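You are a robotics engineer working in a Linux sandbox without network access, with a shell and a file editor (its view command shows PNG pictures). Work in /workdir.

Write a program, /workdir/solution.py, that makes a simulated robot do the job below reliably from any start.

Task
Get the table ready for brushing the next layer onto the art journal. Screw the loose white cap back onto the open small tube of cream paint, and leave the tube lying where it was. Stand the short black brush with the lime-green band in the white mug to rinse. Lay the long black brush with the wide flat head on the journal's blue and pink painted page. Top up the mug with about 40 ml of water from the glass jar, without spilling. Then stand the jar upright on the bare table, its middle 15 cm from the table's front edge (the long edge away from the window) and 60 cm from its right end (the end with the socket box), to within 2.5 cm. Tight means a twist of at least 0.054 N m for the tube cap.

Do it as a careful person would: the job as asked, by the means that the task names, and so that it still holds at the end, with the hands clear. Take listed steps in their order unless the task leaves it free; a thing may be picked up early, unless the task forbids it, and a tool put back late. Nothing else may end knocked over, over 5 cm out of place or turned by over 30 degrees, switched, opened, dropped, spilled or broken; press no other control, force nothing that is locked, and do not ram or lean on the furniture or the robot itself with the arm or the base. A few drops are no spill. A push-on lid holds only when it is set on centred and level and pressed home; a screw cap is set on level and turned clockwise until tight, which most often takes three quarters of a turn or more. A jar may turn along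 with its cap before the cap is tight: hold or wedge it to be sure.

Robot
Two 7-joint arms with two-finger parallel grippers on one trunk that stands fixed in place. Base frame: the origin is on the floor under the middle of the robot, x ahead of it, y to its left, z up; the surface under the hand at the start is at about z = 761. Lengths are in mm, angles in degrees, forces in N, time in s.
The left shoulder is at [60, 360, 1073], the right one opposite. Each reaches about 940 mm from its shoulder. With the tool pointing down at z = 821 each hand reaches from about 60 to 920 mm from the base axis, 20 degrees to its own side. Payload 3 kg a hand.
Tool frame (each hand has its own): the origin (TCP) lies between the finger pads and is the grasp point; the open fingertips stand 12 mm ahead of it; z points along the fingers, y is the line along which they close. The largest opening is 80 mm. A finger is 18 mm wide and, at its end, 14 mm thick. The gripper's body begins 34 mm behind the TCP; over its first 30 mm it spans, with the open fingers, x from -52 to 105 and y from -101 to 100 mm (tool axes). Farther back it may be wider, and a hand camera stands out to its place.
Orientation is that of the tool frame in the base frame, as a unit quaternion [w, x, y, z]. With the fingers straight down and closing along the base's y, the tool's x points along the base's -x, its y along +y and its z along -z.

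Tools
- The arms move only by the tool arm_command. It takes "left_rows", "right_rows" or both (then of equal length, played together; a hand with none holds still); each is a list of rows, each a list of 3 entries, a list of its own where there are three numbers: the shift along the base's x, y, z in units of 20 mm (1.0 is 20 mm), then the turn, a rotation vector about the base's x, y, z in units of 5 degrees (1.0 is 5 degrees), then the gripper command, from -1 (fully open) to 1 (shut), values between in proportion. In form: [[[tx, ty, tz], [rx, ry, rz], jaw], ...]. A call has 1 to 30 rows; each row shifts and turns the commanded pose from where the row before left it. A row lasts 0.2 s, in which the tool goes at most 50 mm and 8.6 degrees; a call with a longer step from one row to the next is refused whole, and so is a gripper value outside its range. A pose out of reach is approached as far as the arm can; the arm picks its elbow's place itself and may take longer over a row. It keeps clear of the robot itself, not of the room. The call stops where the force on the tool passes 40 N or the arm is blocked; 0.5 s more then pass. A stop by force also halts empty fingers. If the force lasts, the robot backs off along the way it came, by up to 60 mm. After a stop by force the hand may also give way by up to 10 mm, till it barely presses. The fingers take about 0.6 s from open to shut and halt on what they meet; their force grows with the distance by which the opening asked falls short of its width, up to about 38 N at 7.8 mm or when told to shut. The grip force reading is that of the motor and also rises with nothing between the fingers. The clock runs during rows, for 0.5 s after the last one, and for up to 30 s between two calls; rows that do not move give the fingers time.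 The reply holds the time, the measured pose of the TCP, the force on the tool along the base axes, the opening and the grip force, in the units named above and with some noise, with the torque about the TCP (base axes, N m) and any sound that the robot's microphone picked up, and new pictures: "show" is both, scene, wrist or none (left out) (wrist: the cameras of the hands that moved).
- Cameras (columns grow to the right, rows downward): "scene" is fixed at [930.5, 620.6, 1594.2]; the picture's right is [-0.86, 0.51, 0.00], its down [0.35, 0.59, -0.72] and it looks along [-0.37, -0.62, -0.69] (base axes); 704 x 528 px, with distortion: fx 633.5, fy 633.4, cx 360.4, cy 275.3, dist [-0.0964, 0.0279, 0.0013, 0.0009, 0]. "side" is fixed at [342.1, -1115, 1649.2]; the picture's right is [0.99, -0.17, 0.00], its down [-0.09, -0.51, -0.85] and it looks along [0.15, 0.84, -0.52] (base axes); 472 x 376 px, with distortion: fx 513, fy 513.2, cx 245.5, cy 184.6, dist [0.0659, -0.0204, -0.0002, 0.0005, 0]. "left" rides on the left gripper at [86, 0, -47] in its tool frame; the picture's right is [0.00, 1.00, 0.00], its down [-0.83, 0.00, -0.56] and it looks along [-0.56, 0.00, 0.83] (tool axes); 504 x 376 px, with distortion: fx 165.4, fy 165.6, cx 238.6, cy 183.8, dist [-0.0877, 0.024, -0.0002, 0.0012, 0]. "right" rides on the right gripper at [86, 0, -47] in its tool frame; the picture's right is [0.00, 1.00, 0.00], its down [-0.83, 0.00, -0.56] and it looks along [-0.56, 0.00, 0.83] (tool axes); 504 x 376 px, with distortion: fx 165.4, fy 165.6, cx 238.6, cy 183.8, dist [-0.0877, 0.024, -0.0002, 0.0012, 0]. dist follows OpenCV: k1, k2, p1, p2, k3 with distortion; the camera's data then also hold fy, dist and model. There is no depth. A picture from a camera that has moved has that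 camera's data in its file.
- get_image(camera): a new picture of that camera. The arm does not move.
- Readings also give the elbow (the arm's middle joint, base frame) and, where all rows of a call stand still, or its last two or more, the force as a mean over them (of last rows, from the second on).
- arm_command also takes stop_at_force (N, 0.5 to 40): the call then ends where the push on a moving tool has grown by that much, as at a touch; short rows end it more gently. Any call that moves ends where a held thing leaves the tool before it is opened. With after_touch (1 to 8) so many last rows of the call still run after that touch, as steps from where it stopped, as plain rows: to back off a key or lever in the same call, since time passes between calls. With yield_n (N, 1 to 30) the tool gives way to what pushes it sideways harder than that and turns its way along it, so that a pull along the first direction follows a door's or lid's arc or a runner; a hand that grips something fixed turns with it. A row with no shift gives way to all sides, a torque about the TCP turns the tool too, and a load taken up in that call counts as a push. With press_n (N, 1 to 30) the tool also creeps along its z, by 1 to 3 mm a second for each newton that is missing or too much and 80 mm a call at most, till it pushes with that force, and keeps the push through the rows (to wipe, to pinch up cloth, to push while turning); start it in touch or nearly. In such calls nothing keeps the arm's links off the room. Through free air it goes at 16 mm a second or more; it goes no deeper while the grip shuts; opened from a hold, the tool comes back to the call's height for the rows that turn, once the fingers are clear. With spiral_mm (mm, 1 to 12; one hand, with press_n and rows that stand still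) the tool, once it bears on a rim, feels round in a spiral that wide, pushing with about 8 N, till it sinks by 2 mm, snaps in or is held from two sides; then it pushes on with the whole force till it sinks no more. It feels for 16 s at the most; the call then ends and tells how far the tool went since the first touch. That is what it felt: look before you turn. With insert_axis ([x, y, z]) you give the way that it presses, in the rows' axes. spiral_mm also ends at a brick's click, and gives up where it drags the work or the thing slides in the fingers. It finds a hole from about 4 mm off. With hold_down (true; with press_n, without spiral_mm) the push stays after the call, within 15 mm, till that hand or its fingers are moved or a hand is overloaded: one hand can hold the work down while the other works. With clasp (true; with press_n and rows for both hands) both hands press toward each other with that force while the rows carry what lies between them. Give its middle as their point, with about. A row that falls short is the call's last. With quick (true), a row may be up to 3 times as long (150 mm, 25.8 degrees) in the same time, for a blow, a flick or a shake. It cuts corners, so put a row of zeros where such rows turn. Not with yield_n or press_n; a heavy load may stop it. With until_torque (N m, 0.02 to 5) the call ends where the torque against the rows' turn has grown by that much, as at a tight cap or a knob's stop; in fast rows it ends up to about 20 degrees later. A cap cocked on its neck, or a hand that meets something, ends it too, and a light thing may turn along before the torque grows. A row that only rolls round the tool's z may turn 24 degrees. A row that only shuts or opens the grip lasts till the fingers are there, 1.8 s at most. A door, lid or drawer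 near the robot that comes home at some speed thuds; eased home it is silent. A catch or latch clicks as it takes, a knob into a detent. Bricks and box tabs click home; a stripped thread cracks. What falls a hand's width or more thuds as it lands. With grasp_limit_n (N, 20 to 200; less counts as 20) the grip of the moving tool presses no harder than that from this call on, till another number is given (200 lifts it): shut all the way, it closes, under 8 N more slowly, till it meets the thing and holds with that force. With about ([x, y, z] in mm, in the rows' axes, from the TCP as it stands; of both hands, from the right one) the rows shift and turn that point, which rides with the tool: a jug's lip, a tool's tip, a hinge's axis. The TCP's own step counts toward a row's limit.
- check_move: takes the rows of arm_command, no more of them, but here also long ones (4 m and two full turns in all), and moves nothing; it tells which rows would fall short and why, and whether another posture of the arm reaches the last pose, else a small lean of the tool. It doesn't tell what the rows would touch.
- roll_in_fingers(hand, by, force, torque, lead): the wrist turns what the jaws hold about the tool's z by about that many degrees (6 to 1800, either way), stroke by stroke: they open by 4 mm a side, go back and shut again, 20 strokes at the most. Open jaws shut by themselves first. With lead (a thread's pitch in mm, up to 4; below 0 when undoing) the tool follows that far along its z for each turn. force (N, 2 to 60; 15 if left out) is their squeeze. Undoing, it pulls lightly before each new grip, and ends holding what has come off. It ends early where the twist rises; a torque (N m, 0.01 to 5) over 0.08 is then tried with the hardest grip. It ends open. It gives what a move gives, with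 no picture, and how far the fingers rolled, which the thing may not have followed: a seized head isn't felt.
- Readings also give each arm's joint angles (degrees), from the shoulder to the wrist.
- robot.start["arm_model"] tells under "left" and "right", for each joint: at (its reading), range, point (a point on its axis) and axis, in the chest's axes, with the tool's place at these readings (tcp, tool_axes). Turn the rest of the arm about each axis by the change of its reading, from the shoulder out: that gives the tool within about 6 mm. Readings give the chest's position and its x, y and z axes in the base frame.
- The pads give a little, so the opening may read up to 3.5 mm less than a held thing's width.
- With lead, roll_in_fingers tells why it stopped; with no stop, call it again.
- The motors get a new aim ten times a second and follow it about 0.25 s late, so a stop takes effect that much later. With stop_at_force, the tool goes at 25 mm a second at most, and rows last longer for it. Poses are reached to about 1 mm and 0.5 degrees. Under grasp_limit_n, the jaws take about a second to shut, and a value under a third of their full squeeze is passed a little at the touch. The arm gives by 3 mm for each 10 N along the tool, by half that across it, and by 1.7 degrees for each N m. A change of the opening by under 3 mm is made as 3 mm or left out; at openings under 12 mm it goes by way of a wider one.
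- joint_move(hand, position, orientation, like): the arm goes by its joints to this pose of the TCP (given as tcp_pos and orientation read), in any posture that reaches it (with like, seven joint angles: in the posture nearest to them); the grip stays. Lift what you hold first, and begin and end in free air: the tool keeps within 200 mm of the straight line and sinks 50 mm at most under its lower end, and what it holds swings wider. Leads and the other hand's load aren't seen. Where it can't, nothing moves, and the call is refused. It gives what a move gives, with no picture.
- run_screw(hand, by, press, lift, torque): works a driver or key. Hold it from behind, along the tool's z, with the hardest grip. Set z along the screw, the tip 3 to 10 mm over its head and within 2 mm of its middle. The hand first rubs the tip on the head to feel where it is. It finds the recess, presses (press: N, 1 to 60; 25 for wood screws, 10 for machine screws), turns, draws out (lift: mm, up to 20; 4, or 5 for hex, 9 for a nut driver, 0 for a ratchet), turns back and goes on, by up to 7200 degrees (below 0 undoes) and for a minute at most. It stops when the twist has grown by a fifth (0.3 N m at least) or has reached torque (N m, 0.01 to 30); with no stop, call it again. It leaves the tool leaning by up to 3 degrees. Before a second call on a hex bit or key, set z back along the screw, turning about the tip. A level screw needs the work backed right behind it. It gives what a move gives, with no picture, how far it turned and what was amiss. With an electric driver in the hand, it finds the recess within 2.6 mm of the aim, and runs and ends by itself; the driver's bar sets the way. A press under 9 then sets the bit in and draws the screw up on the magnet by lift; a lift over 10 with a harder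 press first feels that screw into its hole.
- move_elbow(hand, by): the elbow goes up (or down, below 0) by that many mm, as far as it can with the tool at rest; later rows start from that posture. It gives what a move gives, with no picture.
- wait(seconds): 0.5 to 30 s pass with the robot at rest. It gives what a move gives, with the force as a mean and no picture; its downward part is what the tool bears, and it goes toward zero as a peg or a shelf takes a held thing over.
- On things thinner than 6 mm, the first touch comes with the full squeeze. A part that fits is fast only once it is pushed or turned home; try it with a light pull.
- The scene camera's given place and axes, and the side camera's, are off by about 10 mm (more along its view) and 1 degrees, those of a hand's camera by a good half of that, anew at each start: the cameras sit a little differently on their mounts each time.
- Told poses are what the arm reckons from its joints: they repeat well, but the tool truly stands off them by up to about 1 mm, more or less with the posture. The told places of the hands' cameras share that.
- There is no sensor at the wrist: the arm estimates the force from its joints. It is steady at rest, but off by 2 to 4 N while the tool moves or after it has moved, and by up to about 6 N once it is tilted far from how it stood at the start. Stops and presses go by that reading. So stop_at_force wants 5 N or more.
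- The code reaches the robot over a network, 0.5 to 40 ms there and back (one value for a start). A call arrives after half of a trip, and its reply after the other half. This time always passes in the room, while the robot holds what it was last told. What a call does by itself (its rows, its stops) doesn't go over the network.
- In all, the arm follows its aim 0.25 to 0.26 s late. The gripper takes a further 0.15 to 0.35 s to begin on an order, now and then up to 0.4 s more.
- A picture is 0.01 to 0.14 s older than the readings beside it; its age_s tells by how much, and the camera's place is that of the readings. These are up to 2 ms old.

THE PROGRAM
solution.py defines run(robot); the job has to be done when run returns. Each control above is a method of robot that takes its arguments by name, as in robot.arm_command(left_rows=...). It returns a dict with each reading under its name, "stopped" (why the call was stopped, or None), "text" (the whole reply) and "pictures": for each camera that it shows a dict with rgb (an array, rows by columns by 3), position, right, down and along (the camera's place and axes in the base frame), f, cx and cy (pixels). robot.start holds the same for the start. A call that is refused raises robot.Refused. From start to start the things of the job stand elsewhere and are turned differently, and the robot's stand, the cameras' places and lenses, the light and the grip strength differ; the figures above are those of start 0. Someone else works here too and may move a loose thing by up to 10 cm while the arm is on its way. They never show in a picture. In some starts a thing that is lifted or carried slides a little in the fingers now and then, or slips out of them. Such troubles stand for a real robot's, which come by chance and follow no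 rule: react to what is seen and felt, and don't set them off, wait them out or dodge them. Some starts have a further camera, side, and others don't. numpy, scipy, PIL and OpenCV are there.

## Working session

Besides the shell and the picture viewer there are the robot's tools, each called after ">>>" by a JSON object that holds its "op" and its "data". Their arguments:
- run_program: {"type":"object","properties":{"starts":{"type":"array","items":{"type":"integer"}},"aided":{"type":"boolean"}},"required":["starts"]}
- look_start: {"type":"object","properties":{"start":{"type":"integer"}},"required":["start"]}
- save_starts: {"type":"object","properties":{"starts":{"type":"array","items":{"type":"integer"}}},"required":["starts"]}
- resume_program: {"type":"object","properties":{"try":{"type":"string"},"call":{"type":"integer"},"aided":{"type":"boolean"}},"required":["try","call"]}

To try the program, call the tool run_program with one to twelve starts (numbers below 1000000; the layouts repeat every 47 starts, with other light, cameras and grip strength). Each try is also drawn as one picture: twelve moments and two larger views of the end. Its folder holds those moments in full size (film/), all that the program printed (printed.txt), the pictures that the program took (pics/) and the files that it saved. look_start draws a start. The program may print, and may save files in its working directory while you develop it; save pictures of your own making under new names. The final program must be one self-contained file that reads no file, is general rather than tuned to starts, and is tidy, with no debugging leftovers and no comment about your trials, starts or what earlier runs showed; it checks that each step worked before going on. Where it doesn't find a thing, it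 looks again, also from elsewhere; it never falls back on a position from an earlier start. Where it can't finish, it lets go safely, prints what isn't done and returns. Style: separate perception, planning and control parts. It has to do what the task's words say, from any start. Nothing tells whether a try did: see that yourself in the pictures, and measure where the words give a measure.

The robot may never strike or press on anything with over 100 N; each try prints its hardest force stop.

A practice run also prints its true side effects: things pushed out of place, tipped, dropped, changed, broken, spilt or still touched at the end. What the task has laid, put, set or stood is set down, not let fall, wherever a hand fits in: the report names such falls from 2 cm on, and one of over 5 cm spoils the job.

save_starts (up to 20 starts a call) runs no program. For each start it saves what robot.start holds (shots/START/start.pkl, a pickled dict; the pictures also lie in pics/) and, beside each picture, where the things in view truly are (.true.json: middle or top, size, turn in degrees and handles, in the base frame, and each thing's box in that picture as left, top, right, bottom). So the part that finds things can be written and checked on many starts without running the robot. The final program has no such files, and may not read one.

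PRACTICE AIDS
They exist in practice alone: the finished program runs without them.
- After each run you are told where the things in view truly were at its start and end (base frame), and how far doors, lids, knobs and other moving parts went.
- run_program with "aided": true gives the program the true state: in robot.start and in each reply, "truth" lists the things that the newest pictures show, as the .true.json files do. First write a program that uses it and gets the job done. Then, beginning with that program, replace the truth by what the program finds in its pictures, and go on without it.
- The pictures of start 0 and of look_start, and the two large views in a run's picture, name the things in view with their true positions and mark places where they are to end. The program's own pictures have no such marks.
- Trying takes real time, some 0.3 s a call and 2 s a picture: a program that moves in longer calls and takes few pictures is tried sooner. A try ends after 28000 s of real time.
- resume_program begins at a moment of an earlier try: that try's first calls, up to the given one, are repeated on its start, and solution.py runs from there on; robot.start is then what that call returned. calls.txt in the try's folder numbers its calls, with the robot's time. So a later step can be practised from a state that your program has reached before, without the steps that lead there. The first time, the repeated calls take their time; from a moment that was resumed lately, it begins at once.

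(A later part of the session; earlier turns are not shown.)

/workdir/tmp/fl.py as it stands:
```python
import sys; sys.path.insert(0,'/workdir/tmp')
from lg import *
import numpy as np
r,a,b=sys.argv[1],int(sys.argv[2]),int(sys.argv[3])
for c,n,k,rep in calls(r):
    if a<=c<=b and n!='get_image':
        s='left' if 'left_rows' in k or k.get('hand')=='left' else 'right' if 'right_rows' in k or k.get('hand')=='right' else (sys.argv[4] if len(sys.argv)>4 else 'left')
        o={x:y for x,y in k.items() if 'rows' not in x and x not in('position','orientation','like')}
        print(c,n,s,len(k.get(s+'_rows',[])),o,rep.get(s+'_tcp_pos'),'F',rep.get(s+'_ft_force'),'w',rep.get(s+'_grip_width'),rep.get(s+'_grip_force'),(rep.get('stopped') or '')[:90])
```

```bash
cd /workdir; python tmp/fl.py 040_start105 112 140 | cut -c1-200; grep -n "def fetch_brush" -A75 src/p4_control.py
```

```text
400:    def fetch_brush(self, name, plan):
401-        """Takes a lying brush. A slanting pinch may only turn it towards the fingers; then it is pinched again."""
402-        route = plan()
403-        if (route is None or abs(route.notes["skew"]) > 30) and self.rakes_left and plan_raking(self.arms, self.scene, name):
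404-            self.rake_in(name)
405-        for _ in range(TRIES):
406-            hand, route, _ = self.close_in(name, plan)
407-            (grip,), (held,), (to_journal,) = brush_grip(self.scene, name, route.notes["shape"][None])
408-            self.reach_beside_brush(hand, grip, to_journal)
409-            height = hand.pose[2, 3]
410-            hand.shut()
411-            if 2.5 < hand.width < 20 and hand.pose[2, 3] - height < 1.5:
412-                hand.load = Load(name, hand.width, held, self.look(hand))
413-                del self.scene.things[name]
414-                hand.glide(shifted(hand.pose, UP * 40), shift=12.0)
415-                return hand
416-            hand.open(route.opening)
417-            hand.glide(route.poses["near"], route.poses["above"], shift=20.0)
418-            self.sight.follow(name, [self.look(hand)])
419-        raise Mishap(f"the fingers did not get hold of the {name}")
420-
421-    def rake_in(self, name):
422-        """Draws a brush nearer that cannot be pinched squarely where it lies."""
423-        self.rakes_left -= 1
424-        hand, route, correction = self.close_in(name, lambda: plan_raking(self.arms, self.scene, name))
425-        final, drawn, lifted = (correction @ route.poses[stage] for stage in ("final", "drawn", "lifted"))
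426-        hand.glide(shifted(final, UP * 20), shift=12.0)
427-        gap = hand.feel(shifted(final, -UP * 4), slow=20, force=5.0) - 4
428-        if gap > 3:
429-            raise Mishap(f"the fingers met something behind the {name}")
430-        hand.glide(shifted(final, UP * (gap + 1)), shifted(drawn, UP * (gap + 1)), shift=5.0)
431-        hand.glide(lifted, shift=20.0)
432-        if not self.sight.follow(name, [self.look(hand)]):
433-            raise Mishap(f"the {name} is not seen where it was drawn to")
434-
435-    @staticmethod
436-    def reach_beside_brush(hand, grip, to_journal):
437-        """Lowers the fingertips till they touch; close to the journal, they feel for the gap beside it."""
438-        for remaining in range(TRIES if to_journal.any() else 0, -1, -1):
439-            hand.glide(shifted(grip, UP * 22), shifted(grip, UP * 16), shift=12.0)
440-            gap = hand.feel(shifted(grip, -UP * 4), slow=20, force=5.0) - 4
441-            if gap < 3 or not remaining:
442-                return
443-            grip = shifted(grip, to_journal * (-1.3 if gap > 7 else 0.9))
444-            hand.glide(shifted(hand.pose, UP * 10))
445-
446-    def lay_brush(self, hand, route, correction):
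447-        name = hand.load.name
448-        near, final = correction @ route.poses["near"], correction @ route.poses["final"]
449-        hand.glide(near)
450-        hand.feel(final, slow=14)
451-        hand.open(route.opening)
452-        hand.glide(near, shift=20.0)
453-        hand.glide(shifted(near, UP * 80))
454-        laid = correction @ frame_of(Spot(*route.notes["middle"][:2], route.notes["yaw"]))
455-        self.confirm(name, hand, Spot(*laid[:2, 3], yaw_of(laid[:3, 0])), 30, [self.look(hand)])
456-
457-    def lay_brush_aside(self, hand):
458-        route = plan_laying_aside(hand.arm, self.scene, hand.load.name, hand.load.held)
459-        self.enter(route, hand.load.name).glide(route.poses["above"])
460-        self.lay_brush(hand, route, np.eye(4))
461-
462-    def stand_short_brush(self):
463-        scene = self.scene
464-        if scene.standing_brush is not None:
465-            return
466-        sides = rate_leaning_sides(self.arms, scene)
467-        if plan_short_brush_grip(self.arms, scene, sides) is None:
468-            self.lay_brush_aside(self.fetch_brush("short brush", lambda: plan_any_brush_grip(self.arms, scene, "short brush")))
469-        hand = self.fetch_brush("short brush", lambda: plan_short_brush_grip(self.arms, scene, sides))
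470-        _, route, correction = self.close_in("mug", lambda: plan_standing(hand.arm, scene, hand.load.held, sides))
471-        near, final, clear, away, aside = (correction @ route.poses[stage] for stage in ("near", "final", "clear", "away", "aside"))
472-        hand.glide(near)
473-        if band_has_shifted(hand.load.first_view, self.look(hand)):
474-            raise Mishap("the short brush has swung in the fingers")
475-        if hand.feel(final, slow=8) > 8:Traceback (most recent call last):
  File "/workdir/tmp/fl.py", line 5, in <module>
    for c,n,k,rep in calls(r):
                     ~~~~~^^^
  File "/workdir/tmp/lg.py", line 7, in calls
    def calls(n): return pickle.load(open(rundir(n)+'/log.pkl','rb'))
                                          ~~~~~~^^^
  File "/workdir/tmp/lg.py", line 5, in rundir
    n=str(n).split('_'); return glob.glob(f'/workdir/runs/{int(n[0]):03d}_'+(f'start{n[1]}' if len(n)>1 else '*'))[0]
                                ~~~~~~~~~~~~~~~~~~~~~~~~~~~~~~~~~~~~~~~~~~~~~~~~~~~~~~~~~~~~~~~~~~~~~~~~~~~~~~~~~~^^^
IndexError: list index out of range
```

```bash
cd /workdir; python tmp/fl.py 40_105 112 140 | cut -c1-220; grep -n "def enter" -A40 src/p4_control.py;  grep -n "def close_in" -A30 src/p4_control.py; grep -n "def travel" -A40 src/p4_control.py
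```

```text
112 arm_command right 7 {} [864.0, -155.6, 906.9] F [-1.8, -1.5, -1.0] w 30.3 0.1 
113 wait left 0 {'seconds': 0.5} [349.9, 530.2, 1110.8] F [-1.0, -0.4, 1.1] w 65.7 0.0 
115 arm_command right 2 {} [864.5, -155.3, 819.5] F [0.2, -0.7, 0.1] w 30.3 0.1 
116 wait left 0 {'seconds': 0.5} [349.9, 530.2, 1110.8] F [-1.9, -0.7, -0.5] w 65.7 0.1 
118 arm_command right 3 {} [864.0, -156.8, 793.6] F [-1.3, -0.2, -0.8] w 30.3 0.0 
119 arm_command right 16 {'stop_at_force': 5.0} [863.9, -156.7, 777.0] F [-1.0, -0.6, -0.6] w 30.3 0.0 stopped in row 16 (right hand): the force on the tool changed by as much as was asked; the
120 arm_command right 3 {'grasp_limit_n': 20} [863.8, -156.6, 776.9] F [-0.7, -0.2, -0.1] w 6.6 29.1 
121 wait left 0 {'seconds': 0.5} [349.9, 530.2, 1110.8] F [-0.2, -1.7, 0.1] w 65.7 0.0 
123 arm_command right 6 {} [863.6, -156.7, 816.7] F [-2.9, -0.6, -1.9] w 6.6 28.6 
124 arm_command right 12 {} [738.9, -188.9, 1090.7] F [0.0, -0.2, -1.2] w 6.6 29.1 
126 joint_move right 0 {'hand': 'right'} [349.9, -529.5, 1111.4] F [0.1, 1.0, -0.3] w 6.6 29.6 
129 joint_move right 0 {'hand': 'right'} [350.1, -529.4, 1111.3] F [0.1, 1.0, -0.1] w 6.6 29.0 
131 joint_move right 0 {'hand': 'right'} [407.9, -247.8, 1091.0] F [-0.5, -0.1, -0.4] w 6.3 28.8 
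132 arm_command right 7 {} [408.9, -247.7, 908.4] F [0.5, 0.0, -0.3] w 6.3 28.3 
133 arm_command right 5 {} [407.9, -247.7, 817.2] F [0.8, 1.0, 2.2] w 6.3 28.5 
134 arm_command right 8 {'stop_at_force': 6.0} [408.2, -247.8, 791.7] F [0.0, 0.9, -0.2] w 6.3 28.8 
135 arm_command right 12 {'stop_at_force': 6.0} [408.0, -248.1, 777.7] F [-0.8, 0.1, 0.0] w 6.3 28.5 
136 arm_command right 3 {} [408.0, -248.1, 777.8] F [-0.9, 0.0, 0.4] w 24.3 0.1 
137 arm_command right 2 {} [408.7, -247.3, 817.9] F [1.2, 1.8, -1.1] w 24.3 0.1 
138 arm_command right 2 {} [408.2, -248.4, 898.3] F [0.5, 0.5, -0.8] w 24.3 0.0 
139 wait left 0 {'seconds': 0.5} [350.0, 529.9, 1110.9] F [-2.0, -1.3, 0.2] w 65.7 0.0 
263:    def enter(self, route, name):
264-        """Brings the route's hand to the first pose of the route, in the planned posture."""
265-        if route is None:
266-            raise Mishap(f"there is no safe way for the {name}")
267-        hand = self.hands[route.side]
268-        self.make_way_for(hand)
269-        hand.rise()
270-        hand.swing(route.poses["entry"], route.postures["entry"])
271-        return hand
272-
273-    def close_in(self, name, plan):
274-        """Comes down to just over a thing, looking on the way; plans anew if something has been moved.
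275-
276-        Gives the hand, the route and the shift and turn by which the thing was found off its planned place.
277-        """
278-        for _ in range(TRIES):
279-            planned, route = dict(self.scene.things), plan()
280-            hand, views = self.enter(route, name), []
281-            if not hand.load:
282-                hand.open(route.opening)
283-            for stage in [stage for stage in ("entry", "above", "near") if stage in route.poses]:
284-                if views:
285-                    hand.glide(route.poses[stage])
286-                views.append(self.look(hand))
287-                if not self.sight.follow(name, views) and stage != "entry":
288-                    raise Mishap(f"the {name} is no longer where it was")
289-                if any(spot.differs(planned[other]) for other, spot in self.scene.things.items()):
290-                    break
291-            else:
292-                return hand, route, displacement(name, planned[name], self.scene.things[name])
293-        raise Mishap(f"the {name} could not be approached")
294-
295-    def fetch(self, name, plan, least, most):
296-        """Takes a round thing or the tube, checks its width and lifts it; gives the hand and its route."""
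297-        hand, route, correction = self.close_in(name, plan)
298-        near, final, lifted = (correction @ route.poses[stage] for stage in ("near", "final", "lifted"))
299-        hand.glide(near, between(near, final, 0.2), shift=15.0)
300-        if hand.feel(final, slow=6) > 3:
301-            hand.glide(near, shift=15.0)
302-            raise Mishap(f"the fingers met something on the way to the {name}")
303-        hand.shut()
273:    def close_in(self, name, plan):
274-        """Comes down to just over a thing, looking on the way; plans anew if something has been moved.
275-
276-        Gives the hand, the route and the shift and turn by which the thing was found off its planned place.
277-        """
278-        for _ in range(TRIES):
279-            planned, route = dict(self.scene.things), plan()
280-            hand, views = self.enter(route, name), []
281-            if not hand.load:
282-                hand.open(route.opening)
283-            for stage in [stage for stage in ("entry", "above", "near") if stage in route.poses]:
284-                if views:
285-                    hand.glide(route.poses[stage])
286-                views.append(self.look(hand))
287-                if not self.sight.follow(name, views) and stage != "entry":
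288-                    raise Mishap(f"the {name} is no longer where it was")
289-                if any(spot.differs(planned[other]) for other, spot in self.scene.things.items()):
290-                    break
291-            else:
292-                return hand, route, displacement(name, planned[name], self.scene.things[name])
293-        raise Mishap(f"the {name} could not be approached")
294-
295-    def fetch(self, name, plan, least, most):
296-        """Takes a round thing or the tube, checks its width and lifts it; gives the hand and its route."""
297-        hand, route, correction = self.close_in(name, plan)
298-        near, final, lifted = (correction @ route.poses[stage] for stage in ("near", "final", "lifted"))
299-        hand.glide(near, between(near, final, 0.2), shift=15.0)
300-        if hand.feel(final, slow=6) > 3:
301-            hand.glide(near, shift=15.0)
302-            raise Mishap(f"the fingers met something on the way to the {name}")
303-        hand.shut()
```

```bash
cd /workdir; sed -n 1,262p src/p4_control.py
```

```text
# ======================================================================================
# Control
# ======================================================================================

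SURVEY_HEIGHT = 245.0
SURVEY = {"left": [(410, 250, 0, -20, 0), (560, 110, -45, -12, 0), (650, 350, -20, -12, 0), (740, 110, 35, -10, 0),
                   (800, 200, 20, 25, 180)],
          "right": [(400, -190, 0, -22, 0), (400, -450, -80, -10, 0), (640, -330, -20, -12, 0), (570, -70, 45, -12, 0),
                    (760, -90, 70, -5, 0), (800, -260, 0, 25, 180)]}
SECOND_SURVEY = {"left": [(380, 420, -30, -15, 0), (400, 60, -20, -25, 0), (620, 230, 40, -20, 0), (760, 300, -40, 0, 0),
                          (790, 50, -15, 20, 180)],
                 "right": [(380, -330, 30, -15, 0), (520, -520, -20, -20, 0), (560, -200, -30, -20, 0), (740, -420, 40, 0, 0),
                           (800, -130, 15, 20, 180)]}
ATTEMPTS, TRIES = 16, 5
GENTLE_GRIP, FULL_GRIP = 20, 200
POUR_TOLERANCE, LEAST_POUR = 5.0, 11.0


class Mishap(Exception):
    """Something went otherwise than planned; the step may be tried again."""


class Refusal(Mishap):
    """The robot did not accept a call, and nothing has moved."""


@dataclass
class Load:
    """What a hand holds: its width, where it sits in the hand, how it looked there and whether it has slid far."""
    name: str
    width: float
    held: np.ndarray = None
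    first_view: View = None
    slid: bool = False


class Hand:
    """One arm with its gripper and camera."""

    def __init__(self, robot, readings, side):
        self.robot, self.readings, self.side = robot, readings, side
        chest = pose(readings["chest position"], np.transpose(readings["chest axes"]))
        self.arm = Arm(readings["arm_model"][side], chest, side)
        self.jaw = -1.0
        self.load = None
        self.parked = False

    def reading(self, name):
        return np.asarray(self.readings[f"{self.side}_{name}"], float)

    @property
    def pose(self):
        return pose(self.reading("tcp_pos"), Rotation.from_quat(np.roll(self.reading("orientation"), -1)).as_matrix())

    @property
    def posture(self):
        return np.radians(self.reading("joint angles"))

    @property
    def width(self):
        return float(self.reading("grip_width"))

    def call(self, control, **arguments):
        try:
            reply = getattr(self.robot, control)(**arguments)
        except self.robot.Refused as refusal:
            raise Refusal(f"{control} was refused: {refusal}") from refusal
        self.readings.update(reply)
        if "left the tool" in (reply.get("stopped") or ""):
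            self.readings.update(self.robot.wait(seconds=1.5))
            self.check_load()
            raise Mishap(reply["stopped"])
        self.check_load()
        return reply

    def check_load(self):
        """Notices a load that has left the fingers, or that they have caught again where it is narrower."""
        load = self.load
        if load and self.width < 0.6 * load.width - 1:
            self.load = None
            raise Mishap(f"the {load.name} slipped out of the fingers")
        if load and self.width < load.width - 6:
            self.load = replace(load, width=self.width, slid=True)
            raise Mishap(f"the {load.name} slid in the fingers")

    def command(self, rows, **options):
        return self.call("arm_command", **{f"{self.side}_rows": rows}, **options)["stopped"]

    def stay(self, count, **options):
        return self.command([[[0, 0, 0], [0, 0, 0], self.jaw]] * count, **options)

    def rows_through(self, poses):
        poses = np.array([self.pose, *poses])
        return [[(shift / 20).tolist(), (spin / 5).tolist(), self.jaw] for shift, spin in zip(*difference(poses[:-1], poses[1:]))]

    def can_play(self, poses):
        return "every row is in reach" in self.call("check_move", **{f"{self.side}_rows": self.rows_through(poses)})["text"]

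    def play(self, poses, **options):
        """Goes through the poses, one in each row; gives the reason if it was stopped."""
        self.parked, rows = False, self.rows_through(poses)
        for first in range(0, len(rows), 30):
            stopped = self.command(rows[first:first + 30], **options)
            if stopped:
                return stopped
        return None

    def glide(self, *goals, shift=45.0, spin=8.0):
        """Goes along straight lines through the goals, by at most this shift and spin in a row."""
        stopped = self.play(eased_steps([self.pose, *goals], shift, spin))
        miss, twist = map(np.linalg.norm, difference(self.pose, goals[-1]))
        if stopped or miss > 12 or twist > 5:
            raise Mishap(stopped or f"the {self.side} hand fell short of its goal")

    def feel(self, goal, slow, force=6.0):
        """Goes to the goal, slowly for the last part, and stops at a touch. Gives the distance that was left."""
        shift = difference(self.pose, goal)[0]
        stages = [(shifted(goal, -unit(shift) * slow), 5.0)] if np.linalg.norm(shift) > slow + 3 else []
        for stage, step in stages + [(goal, 1.5)]:
            if self.play(eased_steps([self.pose, stage], step, 2.0), stop_at_force=force):
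                break
        return float(difference(self.pose, goal)[0] @ unit(shift))

    def move_joints(self, goal, posture=None):
        self.parked = False
        posture = self.arm.postures(goal[None])[0][0] if posture is None else posture
        stopped = self.call("joint_move", hand=self.side, position=goal[:3, 3].tolist(), like=np.degrees(posture).tolist(),
                            orientation=np.roll(Rotation.from_matrix(goal[:3, :3]).as_quat(), 1).tolist())["stopped"]
        if stopped:
            raise Mishap(stopped)

    def swing(self, goal, posture=None):
        """Goes by the joints to a pose at travel height; where there is no direct way, by the parking pose."""
        try:
            self.move_joints(goal, posture)
        except Refusal:
            self.move_joints(parking_pose(self.arm))
            self.move_joints(goal, posture)

    def open(self, width):
        self.load, self.jaw = None, float(np.clip(1 - width / 40, -1, 1))
        self.stay(3)

    def shut(self, limit=GENTLE_GRIP):
        self.jaw = 1.0
        if self.stay(3, grasp_limit_n=limit):
            self.stay(3)

    def let_go(self):
        """Lowers what is held till it rests on something, and opens."""
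        self.feel(shifted(self.pose, UP * (TABLE + FINGER_TIP - self.pose[2, 3])), slow=10)
        self.open(80)

    def rise(self):
        """Goes up clear of all things, straight or else away from the shoulder, then to travel height."""
        for slant in (0.0, 0.4):
            here = self.pose
            if here[2, 3] < TABLE + TRAVEL_HEIGHT - 20:
                outward = heading(yaw_of(here[:3, 3] - self.arm.shoulder))
                clear = shifted(here, (UP + slant * outward) * max(0.0, TABLE + 220 - here[2, 3]))
                self.play(eased_steps([here, clear, overhead(self.arm, clear, TABLE + TRAVEL_HEIGHT)], 45.0, 8.0))
            if self.pose[2, 3] > TABLE + TRAVEL_HEIGHT - 60:
                return
        raise Mishap(f"the {self.side} hand could not rise")

    def park(self):
        if not self.parked:
            self.rise()
            self.swing(parking_pose(self.arm))
            self.parked = True

    def picture(self, pause):
        self.call("wait", seconds=pause)
        return self.robot.get_image(camera=self.side)["pictures"][self.side]


class Job:
    """The steps of the task. Each checks its result, and can be begun anew after a mishap."""

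    def __init__(self, robot):
        readings = dict(robot.start)
        self.hands = {side: Hand(robot, readings, side) for side in SIDES}
        self.arms = {side: hand.arm for side, hand in self.hands.items()}
        self.scene = Scene()
        self.sight = Sight(self.scene)
        self.tube_home = None
        self.first_volume = None
        self.swivel_allowed = 2.15
        self.rakes_left = 3

    def persist(self, step):
        """Tries a step until it is done; after a mishap all is put down and the table is surveyed again."""
        for attempt in range(ATTEMPTS):
            try:
                if attempt or not self.scene.things:
                    self.put_all_down()
                    self.survey()
                step()
                return True
            except (Mishap, ValueError) as mishap:
                print(f"trouble: {mishap}")
        return False

    def finish(self):
        """Leaves both hands empty and clear of the table."""
        for remaining in range(TRIES, -1, -1):
            try:
                if remaining > 1:
                    self.put_all_down()
                for hand in self.hands.values():
                    if hand.load:
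                        hand.let_go()
                    hand.park()
                return
            except (Mishap, ValueError) as mishap:
                print(f"trouble: {mishap}")

    def put_all_down(self):
        ways = {"cap": self.put_cap_down, "tube": self.put_tube_home, "jar": self.put_jar_at_goal,
                "short brush": self.lay_brush_aside, "long brush": self.lay_brush_aside}
        for hand in (self.hands["right"], self.hands["left"]):
            if hand.load:
                ways[hand.load.name](hand)

    # ---- looking and getting there

    def look(self, hand, pause=0.5):
        picture = hand.picture(pause)
        view = self.sight.view(hand.side, picture, hand.pose, hand.width)
        if hand.load and hand.load.name in BRUSH_LENGTH:
            view.blank(carried(hand.pose, brush_hull(hand.load.name, hand.load.held)))
        return view

    def survey(self):
        views = []
        for tour in (SURVEY, SECOND_SURVEY):
            for side, stops in tour.items():
                views += self.look_around(self.hands[side], stops)
            missing = self.sight.take_in(views)
            if not missing:
                return
        raise Mishap("not found: " + ", ".join(missing))

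    def look_around(self, hand, stops):
        self.make_way_for(hand)
        views = []
        for x, y, yaw, pitch, roll in stops:
            goal = pose([x, y, TABLE + SURVEY_HEIGHT], tool_axes(yaw, pitch, roll))
            if not views or roll:
                hand.rise()
                hand.swing(overhead(hand.arm, goal, TABLE + TRAVEL_HEIGHT))
            if not views:
                hand.open(80)
            hand.glide(goal)
            views.append(self.look(hand))
        return views

    def make_way_for(self, hand):
        for other in self.hands.values():
            if other is not hand and not other.load:
                other.park()
```

```bash
cd /workdir; sed -n 303,399p src/p4_control.py; echo ......; sed -n 475,616p src/p4_control.py
```

```text
        hand.shut()
        width = hand.width
        if not least < width < most:
            hand.open(route.opening)
            hand.glide(near, shift=15.0)
            raise Mishap(f"the fingers closed to {width:.0f} mm on the {name}")
        if name == "jar":
            hand.shut(FULL_GRIP)
        spot, hand.load = self.scene.things.pop(name), Load(name, width, route.notes.get("held"))
        if name == "tube" and self.tube_home is None:
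            self.tube_home = spot
        hand.glide(lifted, shift=10.0)
        return hand, route

    def confirm(self, name, hand, expected, reach, views):
        """Checks that a thing that has been let go is seen where it should be."""
        self.scene.things[name] = expected
        if not self.sight.follow(name, views) or self.scene.things[name].distance(expected) > reach:
            raise Mishap(f"the {name} is not where it was put")

    # ---- the cap

    def cap_tube(self):
        scene, turner, holder = self.scene, self.hands["right"], self.hands["left"]
        if scene.capped:
            if scene.things["tube"].differs(self.tube_home, 12, 10):
                self.shift_tube_home()
            return
        if self.tube_home is not None and plan_tube_grip(holder.arm, scene) is None:
            self.shift_tube_home()
        _, route = self.fetch("cap", lambda: plan_cap_grip(turner.arm, scene), 30, 38)
        turner.glide(route.poses["waiting"], shift=25.0)
        _, route = self.fetch("tube", lambda: plan_tube_grip(holder.arm, scene), 30, 46)
        turner.check_load()
        holder.glide(*(route.poses[stage] for stage in ("turned", "tipped", "shown")), shift=20.0, spin=5.0)
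        self.set_cap_on_neck(turner, holder)
        self.screw_on(turner, holder)
        self.put_tube_home(holder)

    def set_cap_on_neck(self, turner, holder):
        """Looks at the neck from three sides and lowers the cap onto it."""
        guess = carried(holder.pose, NECK_IN_HAND[None])[0]
        stops, views = neck_viewpoints(guess), []
        turner.glide(shifted(turner.pose, UP * (stops[0, 2, 3] + 25 - turner.pose[2, 3])), shifted(stops[0], UP * 25), shift=30.0)
        for stop in stops:
            turner.glide(stop)
            views.append(self.look(turner))
        holder.check_load()
        neck = find_neck(views, guess)
        if neck is None:
            raise Mishap("the tube's neck cannot be made out")
        touching = pose(neck + UP * (CAP_GRIP_HEIGHT - 1.5), CAPPING_AXES)
        turner.glide(shifted(touching, UP * 16), shifted(touching, UP * 7), shift=12.0)
        turner.feel(shifted(touching, -UP * 12), slow=19)
        turner.stay(5, press_n=6)

    def screw_on(self, turner, holder):
        cap, turner.load = turner.load, None
        reply = turner.call("roll_in_fingers", hand=turner.side, by=720, force=20, torque=CAP_TORQUE, lead=CAP_LEAD)
        if "torque" not in (reply["stopped"] or "") or reply["fingers rolled"] < 250:
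            turner.call("roll_in_fingers", hand=turner.side, by=-720, force=20, lead=-CAP_LEAD)
            turner.shut()
            turner.load = cap
            turner.glide(shifted(turner.pose, UP * 30), shift=5.0)
            raise Mishap("the cap did not run down its thread")
        self.scene.capped = True
        turner.open(70)
        turner.glide(shifted(turner.pose, UP * 40))
        holder.check_load()

    def put_cap_down(self, hand):
        waiting = waiting_pose(self.scene)
        height = max(hand.pose[2, 3] + 30, waiting[2, 3])
        hand.glide(shifted(hand.pose, UP * 30), shifted(waiting, UP * (height - waiting[2, 3])), waiting, shift=25.0)
        hand.feel(shifted(waiting, UP * (TABLE + CAP_GRIP_HEIGHT - waiting[2, 3])), slow=10)
        hand.open(56)
        hand.glide(waiting)

    def shift_tube_home(self):
        self.put_tube_home(self.fetch("tube", lambda: plan_tube_shift(self.arms, self.scene, self.tube_home), 30, 46)[0])

    def put_tube_home(self, hand):
        self.make_way_for(hand)
        route = plan_tube_return(hand.arm, self.scene, hand.pose, hand.posture, hand.load.held, self.tube_home)
        if route is None:
            route = plan_tube_laying(hand.arm, self.scene, hand.load.held, self.tube_home)
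            self.enter(route, "tube")
        hand.glide(*(route.poses[stage] for stage in ("tipped", "turned", "above", "near") if stage in route.poses),
                   shift=20.0, spin=5.0)
        hand.feel(shifted(route.poses["final"], -UP * 2), slow=16)
        hand.open(66)
        hand.glide(route.poses["near"], shift=20.0)
        hand.glide(shifted(route.poses["near"], UP * 60))
        self.confirm("tube", hand, self.tube_home, 12, [self.look(hand)])

    # ---- the brushes

......
        if hand.feel(final, slow=8) > 8:
            hand.glide(near, shift=15.0)
            raise Mishap("the short brush did not go down into the mug")
        hand.open(route.opening)
        hand.glide(clear, shift=8.0)
        views = [self.look(hand)]
        hand.glide(away, aside)
        scene.standing_brush = find_standing_brush(views + [self.look(hand)], scene.things["mug"], 0.48)
        if scene.standing_brush is None:
            raise Mishap("the short brush is not seen in the mug")

    def lay_long_brush(self):
        scene = self.scene
        hand = self.fetch_brush("long brush", lambda: plan_long_brush_grip(self.arms, scene))
        _, route, correction = self.close_in("page", lambda: plan_laying_on_page(hand.arm, scene, hand.load.held))
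        self.lay_brush(hand, route, correction)
        route = plan_head_touch(self.arms, scene)
        if route:
            hand = self.enter(route, "long brush")
            hand.open(0)
            hand.glide(route.poses["above"], route.poses["near"])
            hand.feel(route.poses["final"], slow=20, force=5.0)
            hand.glide(route.poses["above"], shift=20.0)
            self.confirm("long brush", hand, scene.things["long brush"], 25, [self.look(hand)])

    # ---- the water

    def pour_and_set_jar(self):
        """Pours and stands the jar in its place, then looks how much has run out; pours again if it was too little."""
        scene, lag, volume = self.scene, 0.0, self.water_in_jar()
        self.first_volume = self.first_volume or volume
        for _ in range(TRIES):
            owed = POUR_ML - (self.first_volume - volume)
            if owed < POUR_TOLERANCE:
                if scene.things["jar"].distance(scene.jar_goal) > 12:
                    self.move_jar_to_goal()
                return
            tilts = pouring_tilts(volume, max(owed, LEAST_POUR))
            self.pour(tilts + lag)
            before, volume = volume, self.water_in_jar()
            lag += 0.6 * tilt_shortfall(before, tilts, before - volume)
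        raise Mishap("too little water has run out")

    def water_in_jar(self):
        """How much the standing jar holds, from pictures taken straight down into it."""
        hand, route, correction = self.close_in("jar", lambda: plan_look_into_jar(self.arms, self.scene))
        levels = []
        for step in (10, 5, 0):
            hand.glide(shifted(correction @ route.poses["final"], UP * step))
            view = self.look(hand, 1.0)
            levels.append(water_level(view, fitted([view], "jar", self.scene.things["jar"], None)[0]))
        hand.glide(route.poses["above"])
        if levels.count(None) > 1:
            raise Mishap("the water in the jar cannot be made out")
        return jar_volume(0.0, np.median([level for level in levels if level]))

    def move_jar_to_goal(self):
        self.put_jar_at_goal(self.fetch("jar", lambda: plan_jar_fetching(self.arms, self.scene), 55, 68)[0])

    def pour(self, tilts):
        scene = self.scene
        if plan_pouring(self.arms, scene) is None:
            self.move_jar_to_goal()
        hand, route = self.fetch("jar", lambda: plan_pouring(self.arms, scene), 64, 76)
        mug = scene.things["mug"]
        self.check_jar_and_mug(hand, mug)
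        beside = displacement("mug", mug, scene.things["mug"]) @ route.poses["beside"]
        hand.glide(beside, shift=18.0, spin=4.0)
        try:
            self.tip_jar(hand, route, mug, tilts)
        finally:
            if hand.load:
                hand.glide(beside, shift=18.0, spin=4.0)
        self.put_jar_at_goal(hand)

    def check_jar(self, hand):
        """Looks where the jar sits between the pads; gives the view."""
        view = self.look(hand)
        hand.load.held = find_held_jar(view, hand.load.held)
        if hand.load.held[2, 3] > JAR_GRIP_HEIGHT + 8:
            raise Mishap("the jar has slid between the pads")
        return view

    def check_jar_and_mug(self, hand, planned_mug):
        view = self.check_jar(hand)
        if not self.sight.follow("mug", [view]) or self.scene.things["mug"].distance(planned_mug) > 20:
            raise Mishap("the mug has been moved")

    def tip_jar(self, hand, route, planned_mug, tilts):
        """Tips the jar to just short of its brim, checks the mug, the grip and the reach once more, and pours briskly."""
        def holding(tilts, **where):
            return tipped_jar(self.scene, route.notes["direction"], np.array(tilts), hand.load.held, route.notes["aside"], **where)

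        seat = np.linalg.inv(hand.load.held)
        hand.glide(holding(LEANING_TILT, **LEANING), shift=12.0, spin=3.0)
        self.check_jar_and_mug(hand, planned_mug)
        try:
            hand.glide(*holding(np.linspace(LEANING_TILT, tilts[0], 3)[1:]), shift=10.0, spin=2.5)
            self.check_jar(hand)
            if abs((np.linalg.inv(hand.load.held) - seat)[2, 3] + 0.35) > self.swivel_allowed:
                self.swivel_allowed += 0.3
                raise Mishap("the jar has swivelled between the pads")
            if not hand.can_play(holding(tilts[1:])) or hand.play(holding(tilts[1:])):
                raise Mishap("the arm could not make the pour")
        finally:
            if hand.load:
                hand.glide(*holding(np.linspace(tilts[0], LEANING_TILT, 3)[:2]), holding(LEANING_TILT, **LEANING), shift=12.0, spin=4.0)

    def put_jar_at_goal(self, hand):
        """Carries the jar to its place; if it has slid or there is no safe way, stands it down where it is."""
        scene = self.scene
        route = not hand.load.slid and plan_jar_setting(hand.arm, scene, hand.pose, hand.posture, hand.load.held, scene.jar_goal)
        if not route:
            scene.things["jar"] = Spot(*hand.pose[:2, 3])
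            self.stand_jar(hand, shifted(hand.pose, UP * (TABLE + JAR_GRIP_HEIGHT - hand.pose[2, 3])))
            raise Mishap("the jar had to be stood down on the way")
        hand.glide(*(route.poses[stage] for stage in ("level", "midway", "above")), shift=20.0, spin=4.0)
        final = route.poses["final"] @ np.linalg.inv(hand.load.held) @ find_held_jar(self.look(hand), hand.load.held)
        hand.glide(shifted(final, UP * 20), shift=12.0, spin=4.0)
        self.stand_jar(hand, final)
        views = [self.look(hand)]
        hand.glide(route.poses["away"])
        self.confirm("jar", hand, scene.jar_goal, 12, views + [self.look(hand)])

    @staticmethod
    def stand_jar(hand, final):
        """Lowers the jar till it touches, making sure of an early touch with more force, and lets it go."""
        if hand.feel(shifted(final, -UP * 8), slow=18, force=5.0) > 14:
            hand.feel(shifted(final, -UP * 8), slow=18, force=8.0)
        hand.open(80)
        hand.glide(backed_off(hand.pose), shift=12.0)


def run(robot):
    job = Job(robot)
    steps = {"screw the cap onto the tube": job.cap_tube,
             "stand the short brush in the mug": job.stand_short_brush,
             "lay the long brush on the page": job.lay_long_brush,
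             "top up the mug and stand the jar in its place": job.pour_and_set_jar}
    undone = list(itertools.dropwhile(lambda task: job.persist(steps[task]), steps))
    job.finish()
    print("not done: " + "; ".join(undone) if undone else "all done")
```

```bash
cd /workdir; sed -n 120,134p runs/040_start105/calls.txt | cut -c1-420; grep -n "def plan_laying_aside" -A32 src/p3_planning.py; grep -n "def postures" -A32 src/*.py | cut -c1-200
```

```text
120 259.2 s arm_command
121 260.2 s wait
122 260.2 s get_image
123 261.9 s arm_command
124 265.2 s arm_command
125 270.1 s joint_move
126 271.1 s joint_move
127 277.6 s joint_move
128 279.5 s arm_command
129 281.0 s arm_command
130 283.1 s arm_command
131 286.0 s arm_command
132 287.5 s arm_command
133 288.4 s arm_command
134 289.4 s arm_command
497:def plan_laying_aside(arm, scene, name, held):
498-    """Lays a brush on the bare table near the robot, where it is easy to take again."""
499-    yaw, x, y = combinations([0.0, 30, -30, 60, -60, 90, -90], [40.0, 0], [0.0, 60, -60, -120])
500-    middles = scene.jar_goal.point(TABLE) + np.stack([x, y, 0 * x], -1)
501-    footprints = middles[:, None] + np.linspace(-125, 125, 14)[:, None] * heading(yaw)[:, None]
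502-    cost = np.where(Relief(scene, [name]).is_free(footprints), np.abs(yaw) / 90 + np.abs(y) / 100, np.inf)
503-    return plan_laying(arm, scene, name, held, middles, yaw, cost)
504-
505-
506-def plan_laying_on_page(arm, scene, held):
507-    page = scene.things["page"]
508-    slant, flip, aside = combinations([27.0, -27, 15, -15, 0], [0.0, 180], [0.0, -15, 15])
509-    middles = page.point(TABLE + PAGE_HEIGHT) + aside[:, None] * heading(page.yaw + 90)
510-    cost = (27 - np.abs(slant)) / 20 + np.abs(aside) / 10
511-    return plan_laying(arm, scene, "long brush", held, middles, page.yaw + slant + flip, cost)
512-
513-
514-def plan_head_touch(arms, scene):
515-    """Lowers the shut fingers onto the ferrule of the laid long brush, which settles its head flat."""
516-    brush, relief = scene.things["long brush"], Relief(scene, ["long brush"])
517-    swerve, pitch, roll = combinations(np.arange(0.0, 360, 45), [0.0, 10, 20, 32], [0.0, 180])
518-    axes = tool_axes(brush.yaw + swerve, pitch, roll)
519-    tips = np.array([[x, 0, FINGER_TIP] for x in (-FINGER_HALF_WIDTH, FINGER_HALF_WIDTH)]) @ np.swapaxes(axes, 1, 2)
520-    contact = np.where(pitch[:, None] > 0, tips[np.arange(len(tips)), tips[..., 2].argmin(1)], tips.mean(1))
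521-    finals = pose(brush.point(TABLE + PAGE_HEIGHT + 4, BRUSH_LENGTH["long brush"] / 2 - 25) - contact, axes)
522-    cost = pitch / 15 * (1 + 2 * (swerve % 180 > 0))
523-    return cheapest(feasible_routes(Options(arm, descent(arm, finals, shifted(finals, UP * 26)), cost, 0, "final"), relief)
524-                    for arm in arms.values())
525-
526-
527-def leaning_brush(scene, azimuth, lean):
528-    """The tip and the end of the short brush in the mug, with its tip near the wall that it leans away from."""
529-    foot = scene.things["mug"].point(TABLE + MUG_FLOOR + 3) - heading(azimuth) * (MUG_BORE - 13)
src/p3_planning.py:82:    def postures(self, goals, swivels=0.0, twists=0.0):
src/p3_planning.py-83-        """One posture for each goal, found from an elbow swung sideways by the swivel and a twisted forearm."""
src/p3_planning.py-84-        q = np.tile([0.0, 40, 0, 95, 0, 50, 0], (len(goals), 1))
src/p3_planning.py-85-        q[:, 0], q[:, 4] = yaw_of(goals[:, :3, 3] - self.shoulder), twists
src/p3_planning.py-86-        q = np.radians(q + np.multiply.outer(swivels, ELBOW_SWING))
src/p3_planning.py-87-        facing = np.swapaxes(self.forward(q)[0][:, :3, :3], 1, 2) @ goals[:, :3, :3]
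src/p3_planning.py-88-        q[:, 6] = np.arctan2(facing[:, 1, 0] - facing[:, 0, 1], facing[:, 0, 0] + facing[:, 1, 1])
src/p3_planning.py-89-        q, error, _ = self.approach(q, goals, 22)
src/p3_planning.py-90-        middle = (self.low + self.high) / 2
src/p3_planning.py-91-        return middle + np.radians(wrap(np.degrees(q - middle))), error
src/p3_planning.py-92-
src/p3_planning.py-93-    def strain(self, q, joints):
src/p3_planning.py-94-        """Cost of nearing a joint limit, full stretch, full fold or the trunk; infinite beyond them."""
src/p3_planning.py-95-        room, elbow = np.degrees(np.minimum(q - self.low, self.high - q)), np.degrees(q[:, 3])
src/p3_planning.py-96-        room[:, 3] = np.minimum(elbow - 30, room[:, 3] - 6)
src/p3_planning.py-97-        inward = (200 - joints[:, 3, 1] * np.sign(self.shoulder[1])).clip(0)
src/p3_planning.py-98-        cost = ((1 - room / 15).clip(0) ** 2).sum(1) * 4 + ((elbow - 143).clip(0) / 10) ** 2 + (inward / 100) ** 2
src/p3_planning.py-99-        return np.where(room.min(1) < 2, np.inf, cost)
src/p3_planning.py-100-
src/p3_planning.py-101-    def reaches(self, goals):
src/p3_planning.py-102-        """Whether upper arm and forearm are long enough for these tool poses."""
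src/p3_planning.py-103-        elbow, wrist = self.points[3], self.points[5]
src/p3_planning.py-104-        x, y, z = carried(np.linalg.inv(self.tool), wrist[None])[0]
src/p3_planning.py-105-        shoulder = np.einsum("...i,...ij->...j", self.shoulder - goals[..., :3, 3], goals[..., :3, :3])
src/p3_planning.py-106-        needed = np.hypot(np.hypot(shoulder[..., 0], shoulder[..., 1]) - np.hypot(x, y), shoulder[..., 2] - z)
src/p3_planning.py-107-        return needed < np.linalg.norm(elbow - self.shoulder) + np.linalg.norm(wrist - elbow) - 1.5
src/p3_planning.py-108-
src/p3_planning.py-109-
src/p3_planning.py-110-class Relief:
src/p3_planning.py-111-    """Heights of all that stands on the table, grown sideways and upwards by ever wider margins."""
src/p3_planning.py-112-    GRID = Grid(160, 1120, -720, 720, 2.0)
src/p3_planning.py-113-    MARGINS = ((4.0, 2.0), (8.0, 5.0), (16.0, 10.0))
src/p3_planning.py-114-    CLUTTER_DOUBT = 8.0
```

```bash
cd /workdir; grep -l "refused" runs/03[2-9]*/printed.txt runs/040*/printed.txt; echo; cat runs/03[2-9]*/printed.txt runs/040*/printed.txt | grep "^trouble" | sed 's/[0-9]\+/N/g' | sort | uniq -c | sort -rn | cut -c1-200
```

```text
runs/032_start11/printed.txt
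runs/040_start105/printed.txt

     15 trouble: not found: long brush
     14 trouble: the tube slipped out of the fingers
     12 trouble: the short brush has swung in the fingers
      7 trouble: the long brush slipped out of the fingers
      6 trouble: the short brush is no longer where it was
      6 trouble: the cap slipped out of the fingers
      5 trouble: the short brush slipped out of the fingers
      5 trouble: the jar slid in the fingers
      5 trouble: the jar had to be stood down on the way
      4 trouble: the jar has swivelled between the pads
      3 trouble: joint_move was refused: it found no way there; nothing moved
      2 trouble: stopped in row N (left hand): the held thing left the tool; the commanded pose is now the measured one
      1 trouble: the tube is not where it was put
      1 trouble: the short brush did not go down into the mug
      1 trouble: the long brush is no longer where it was
      1 trouble: the jar has slid between the pads
      1 trouble: the fingers met something on the way to the jar
```

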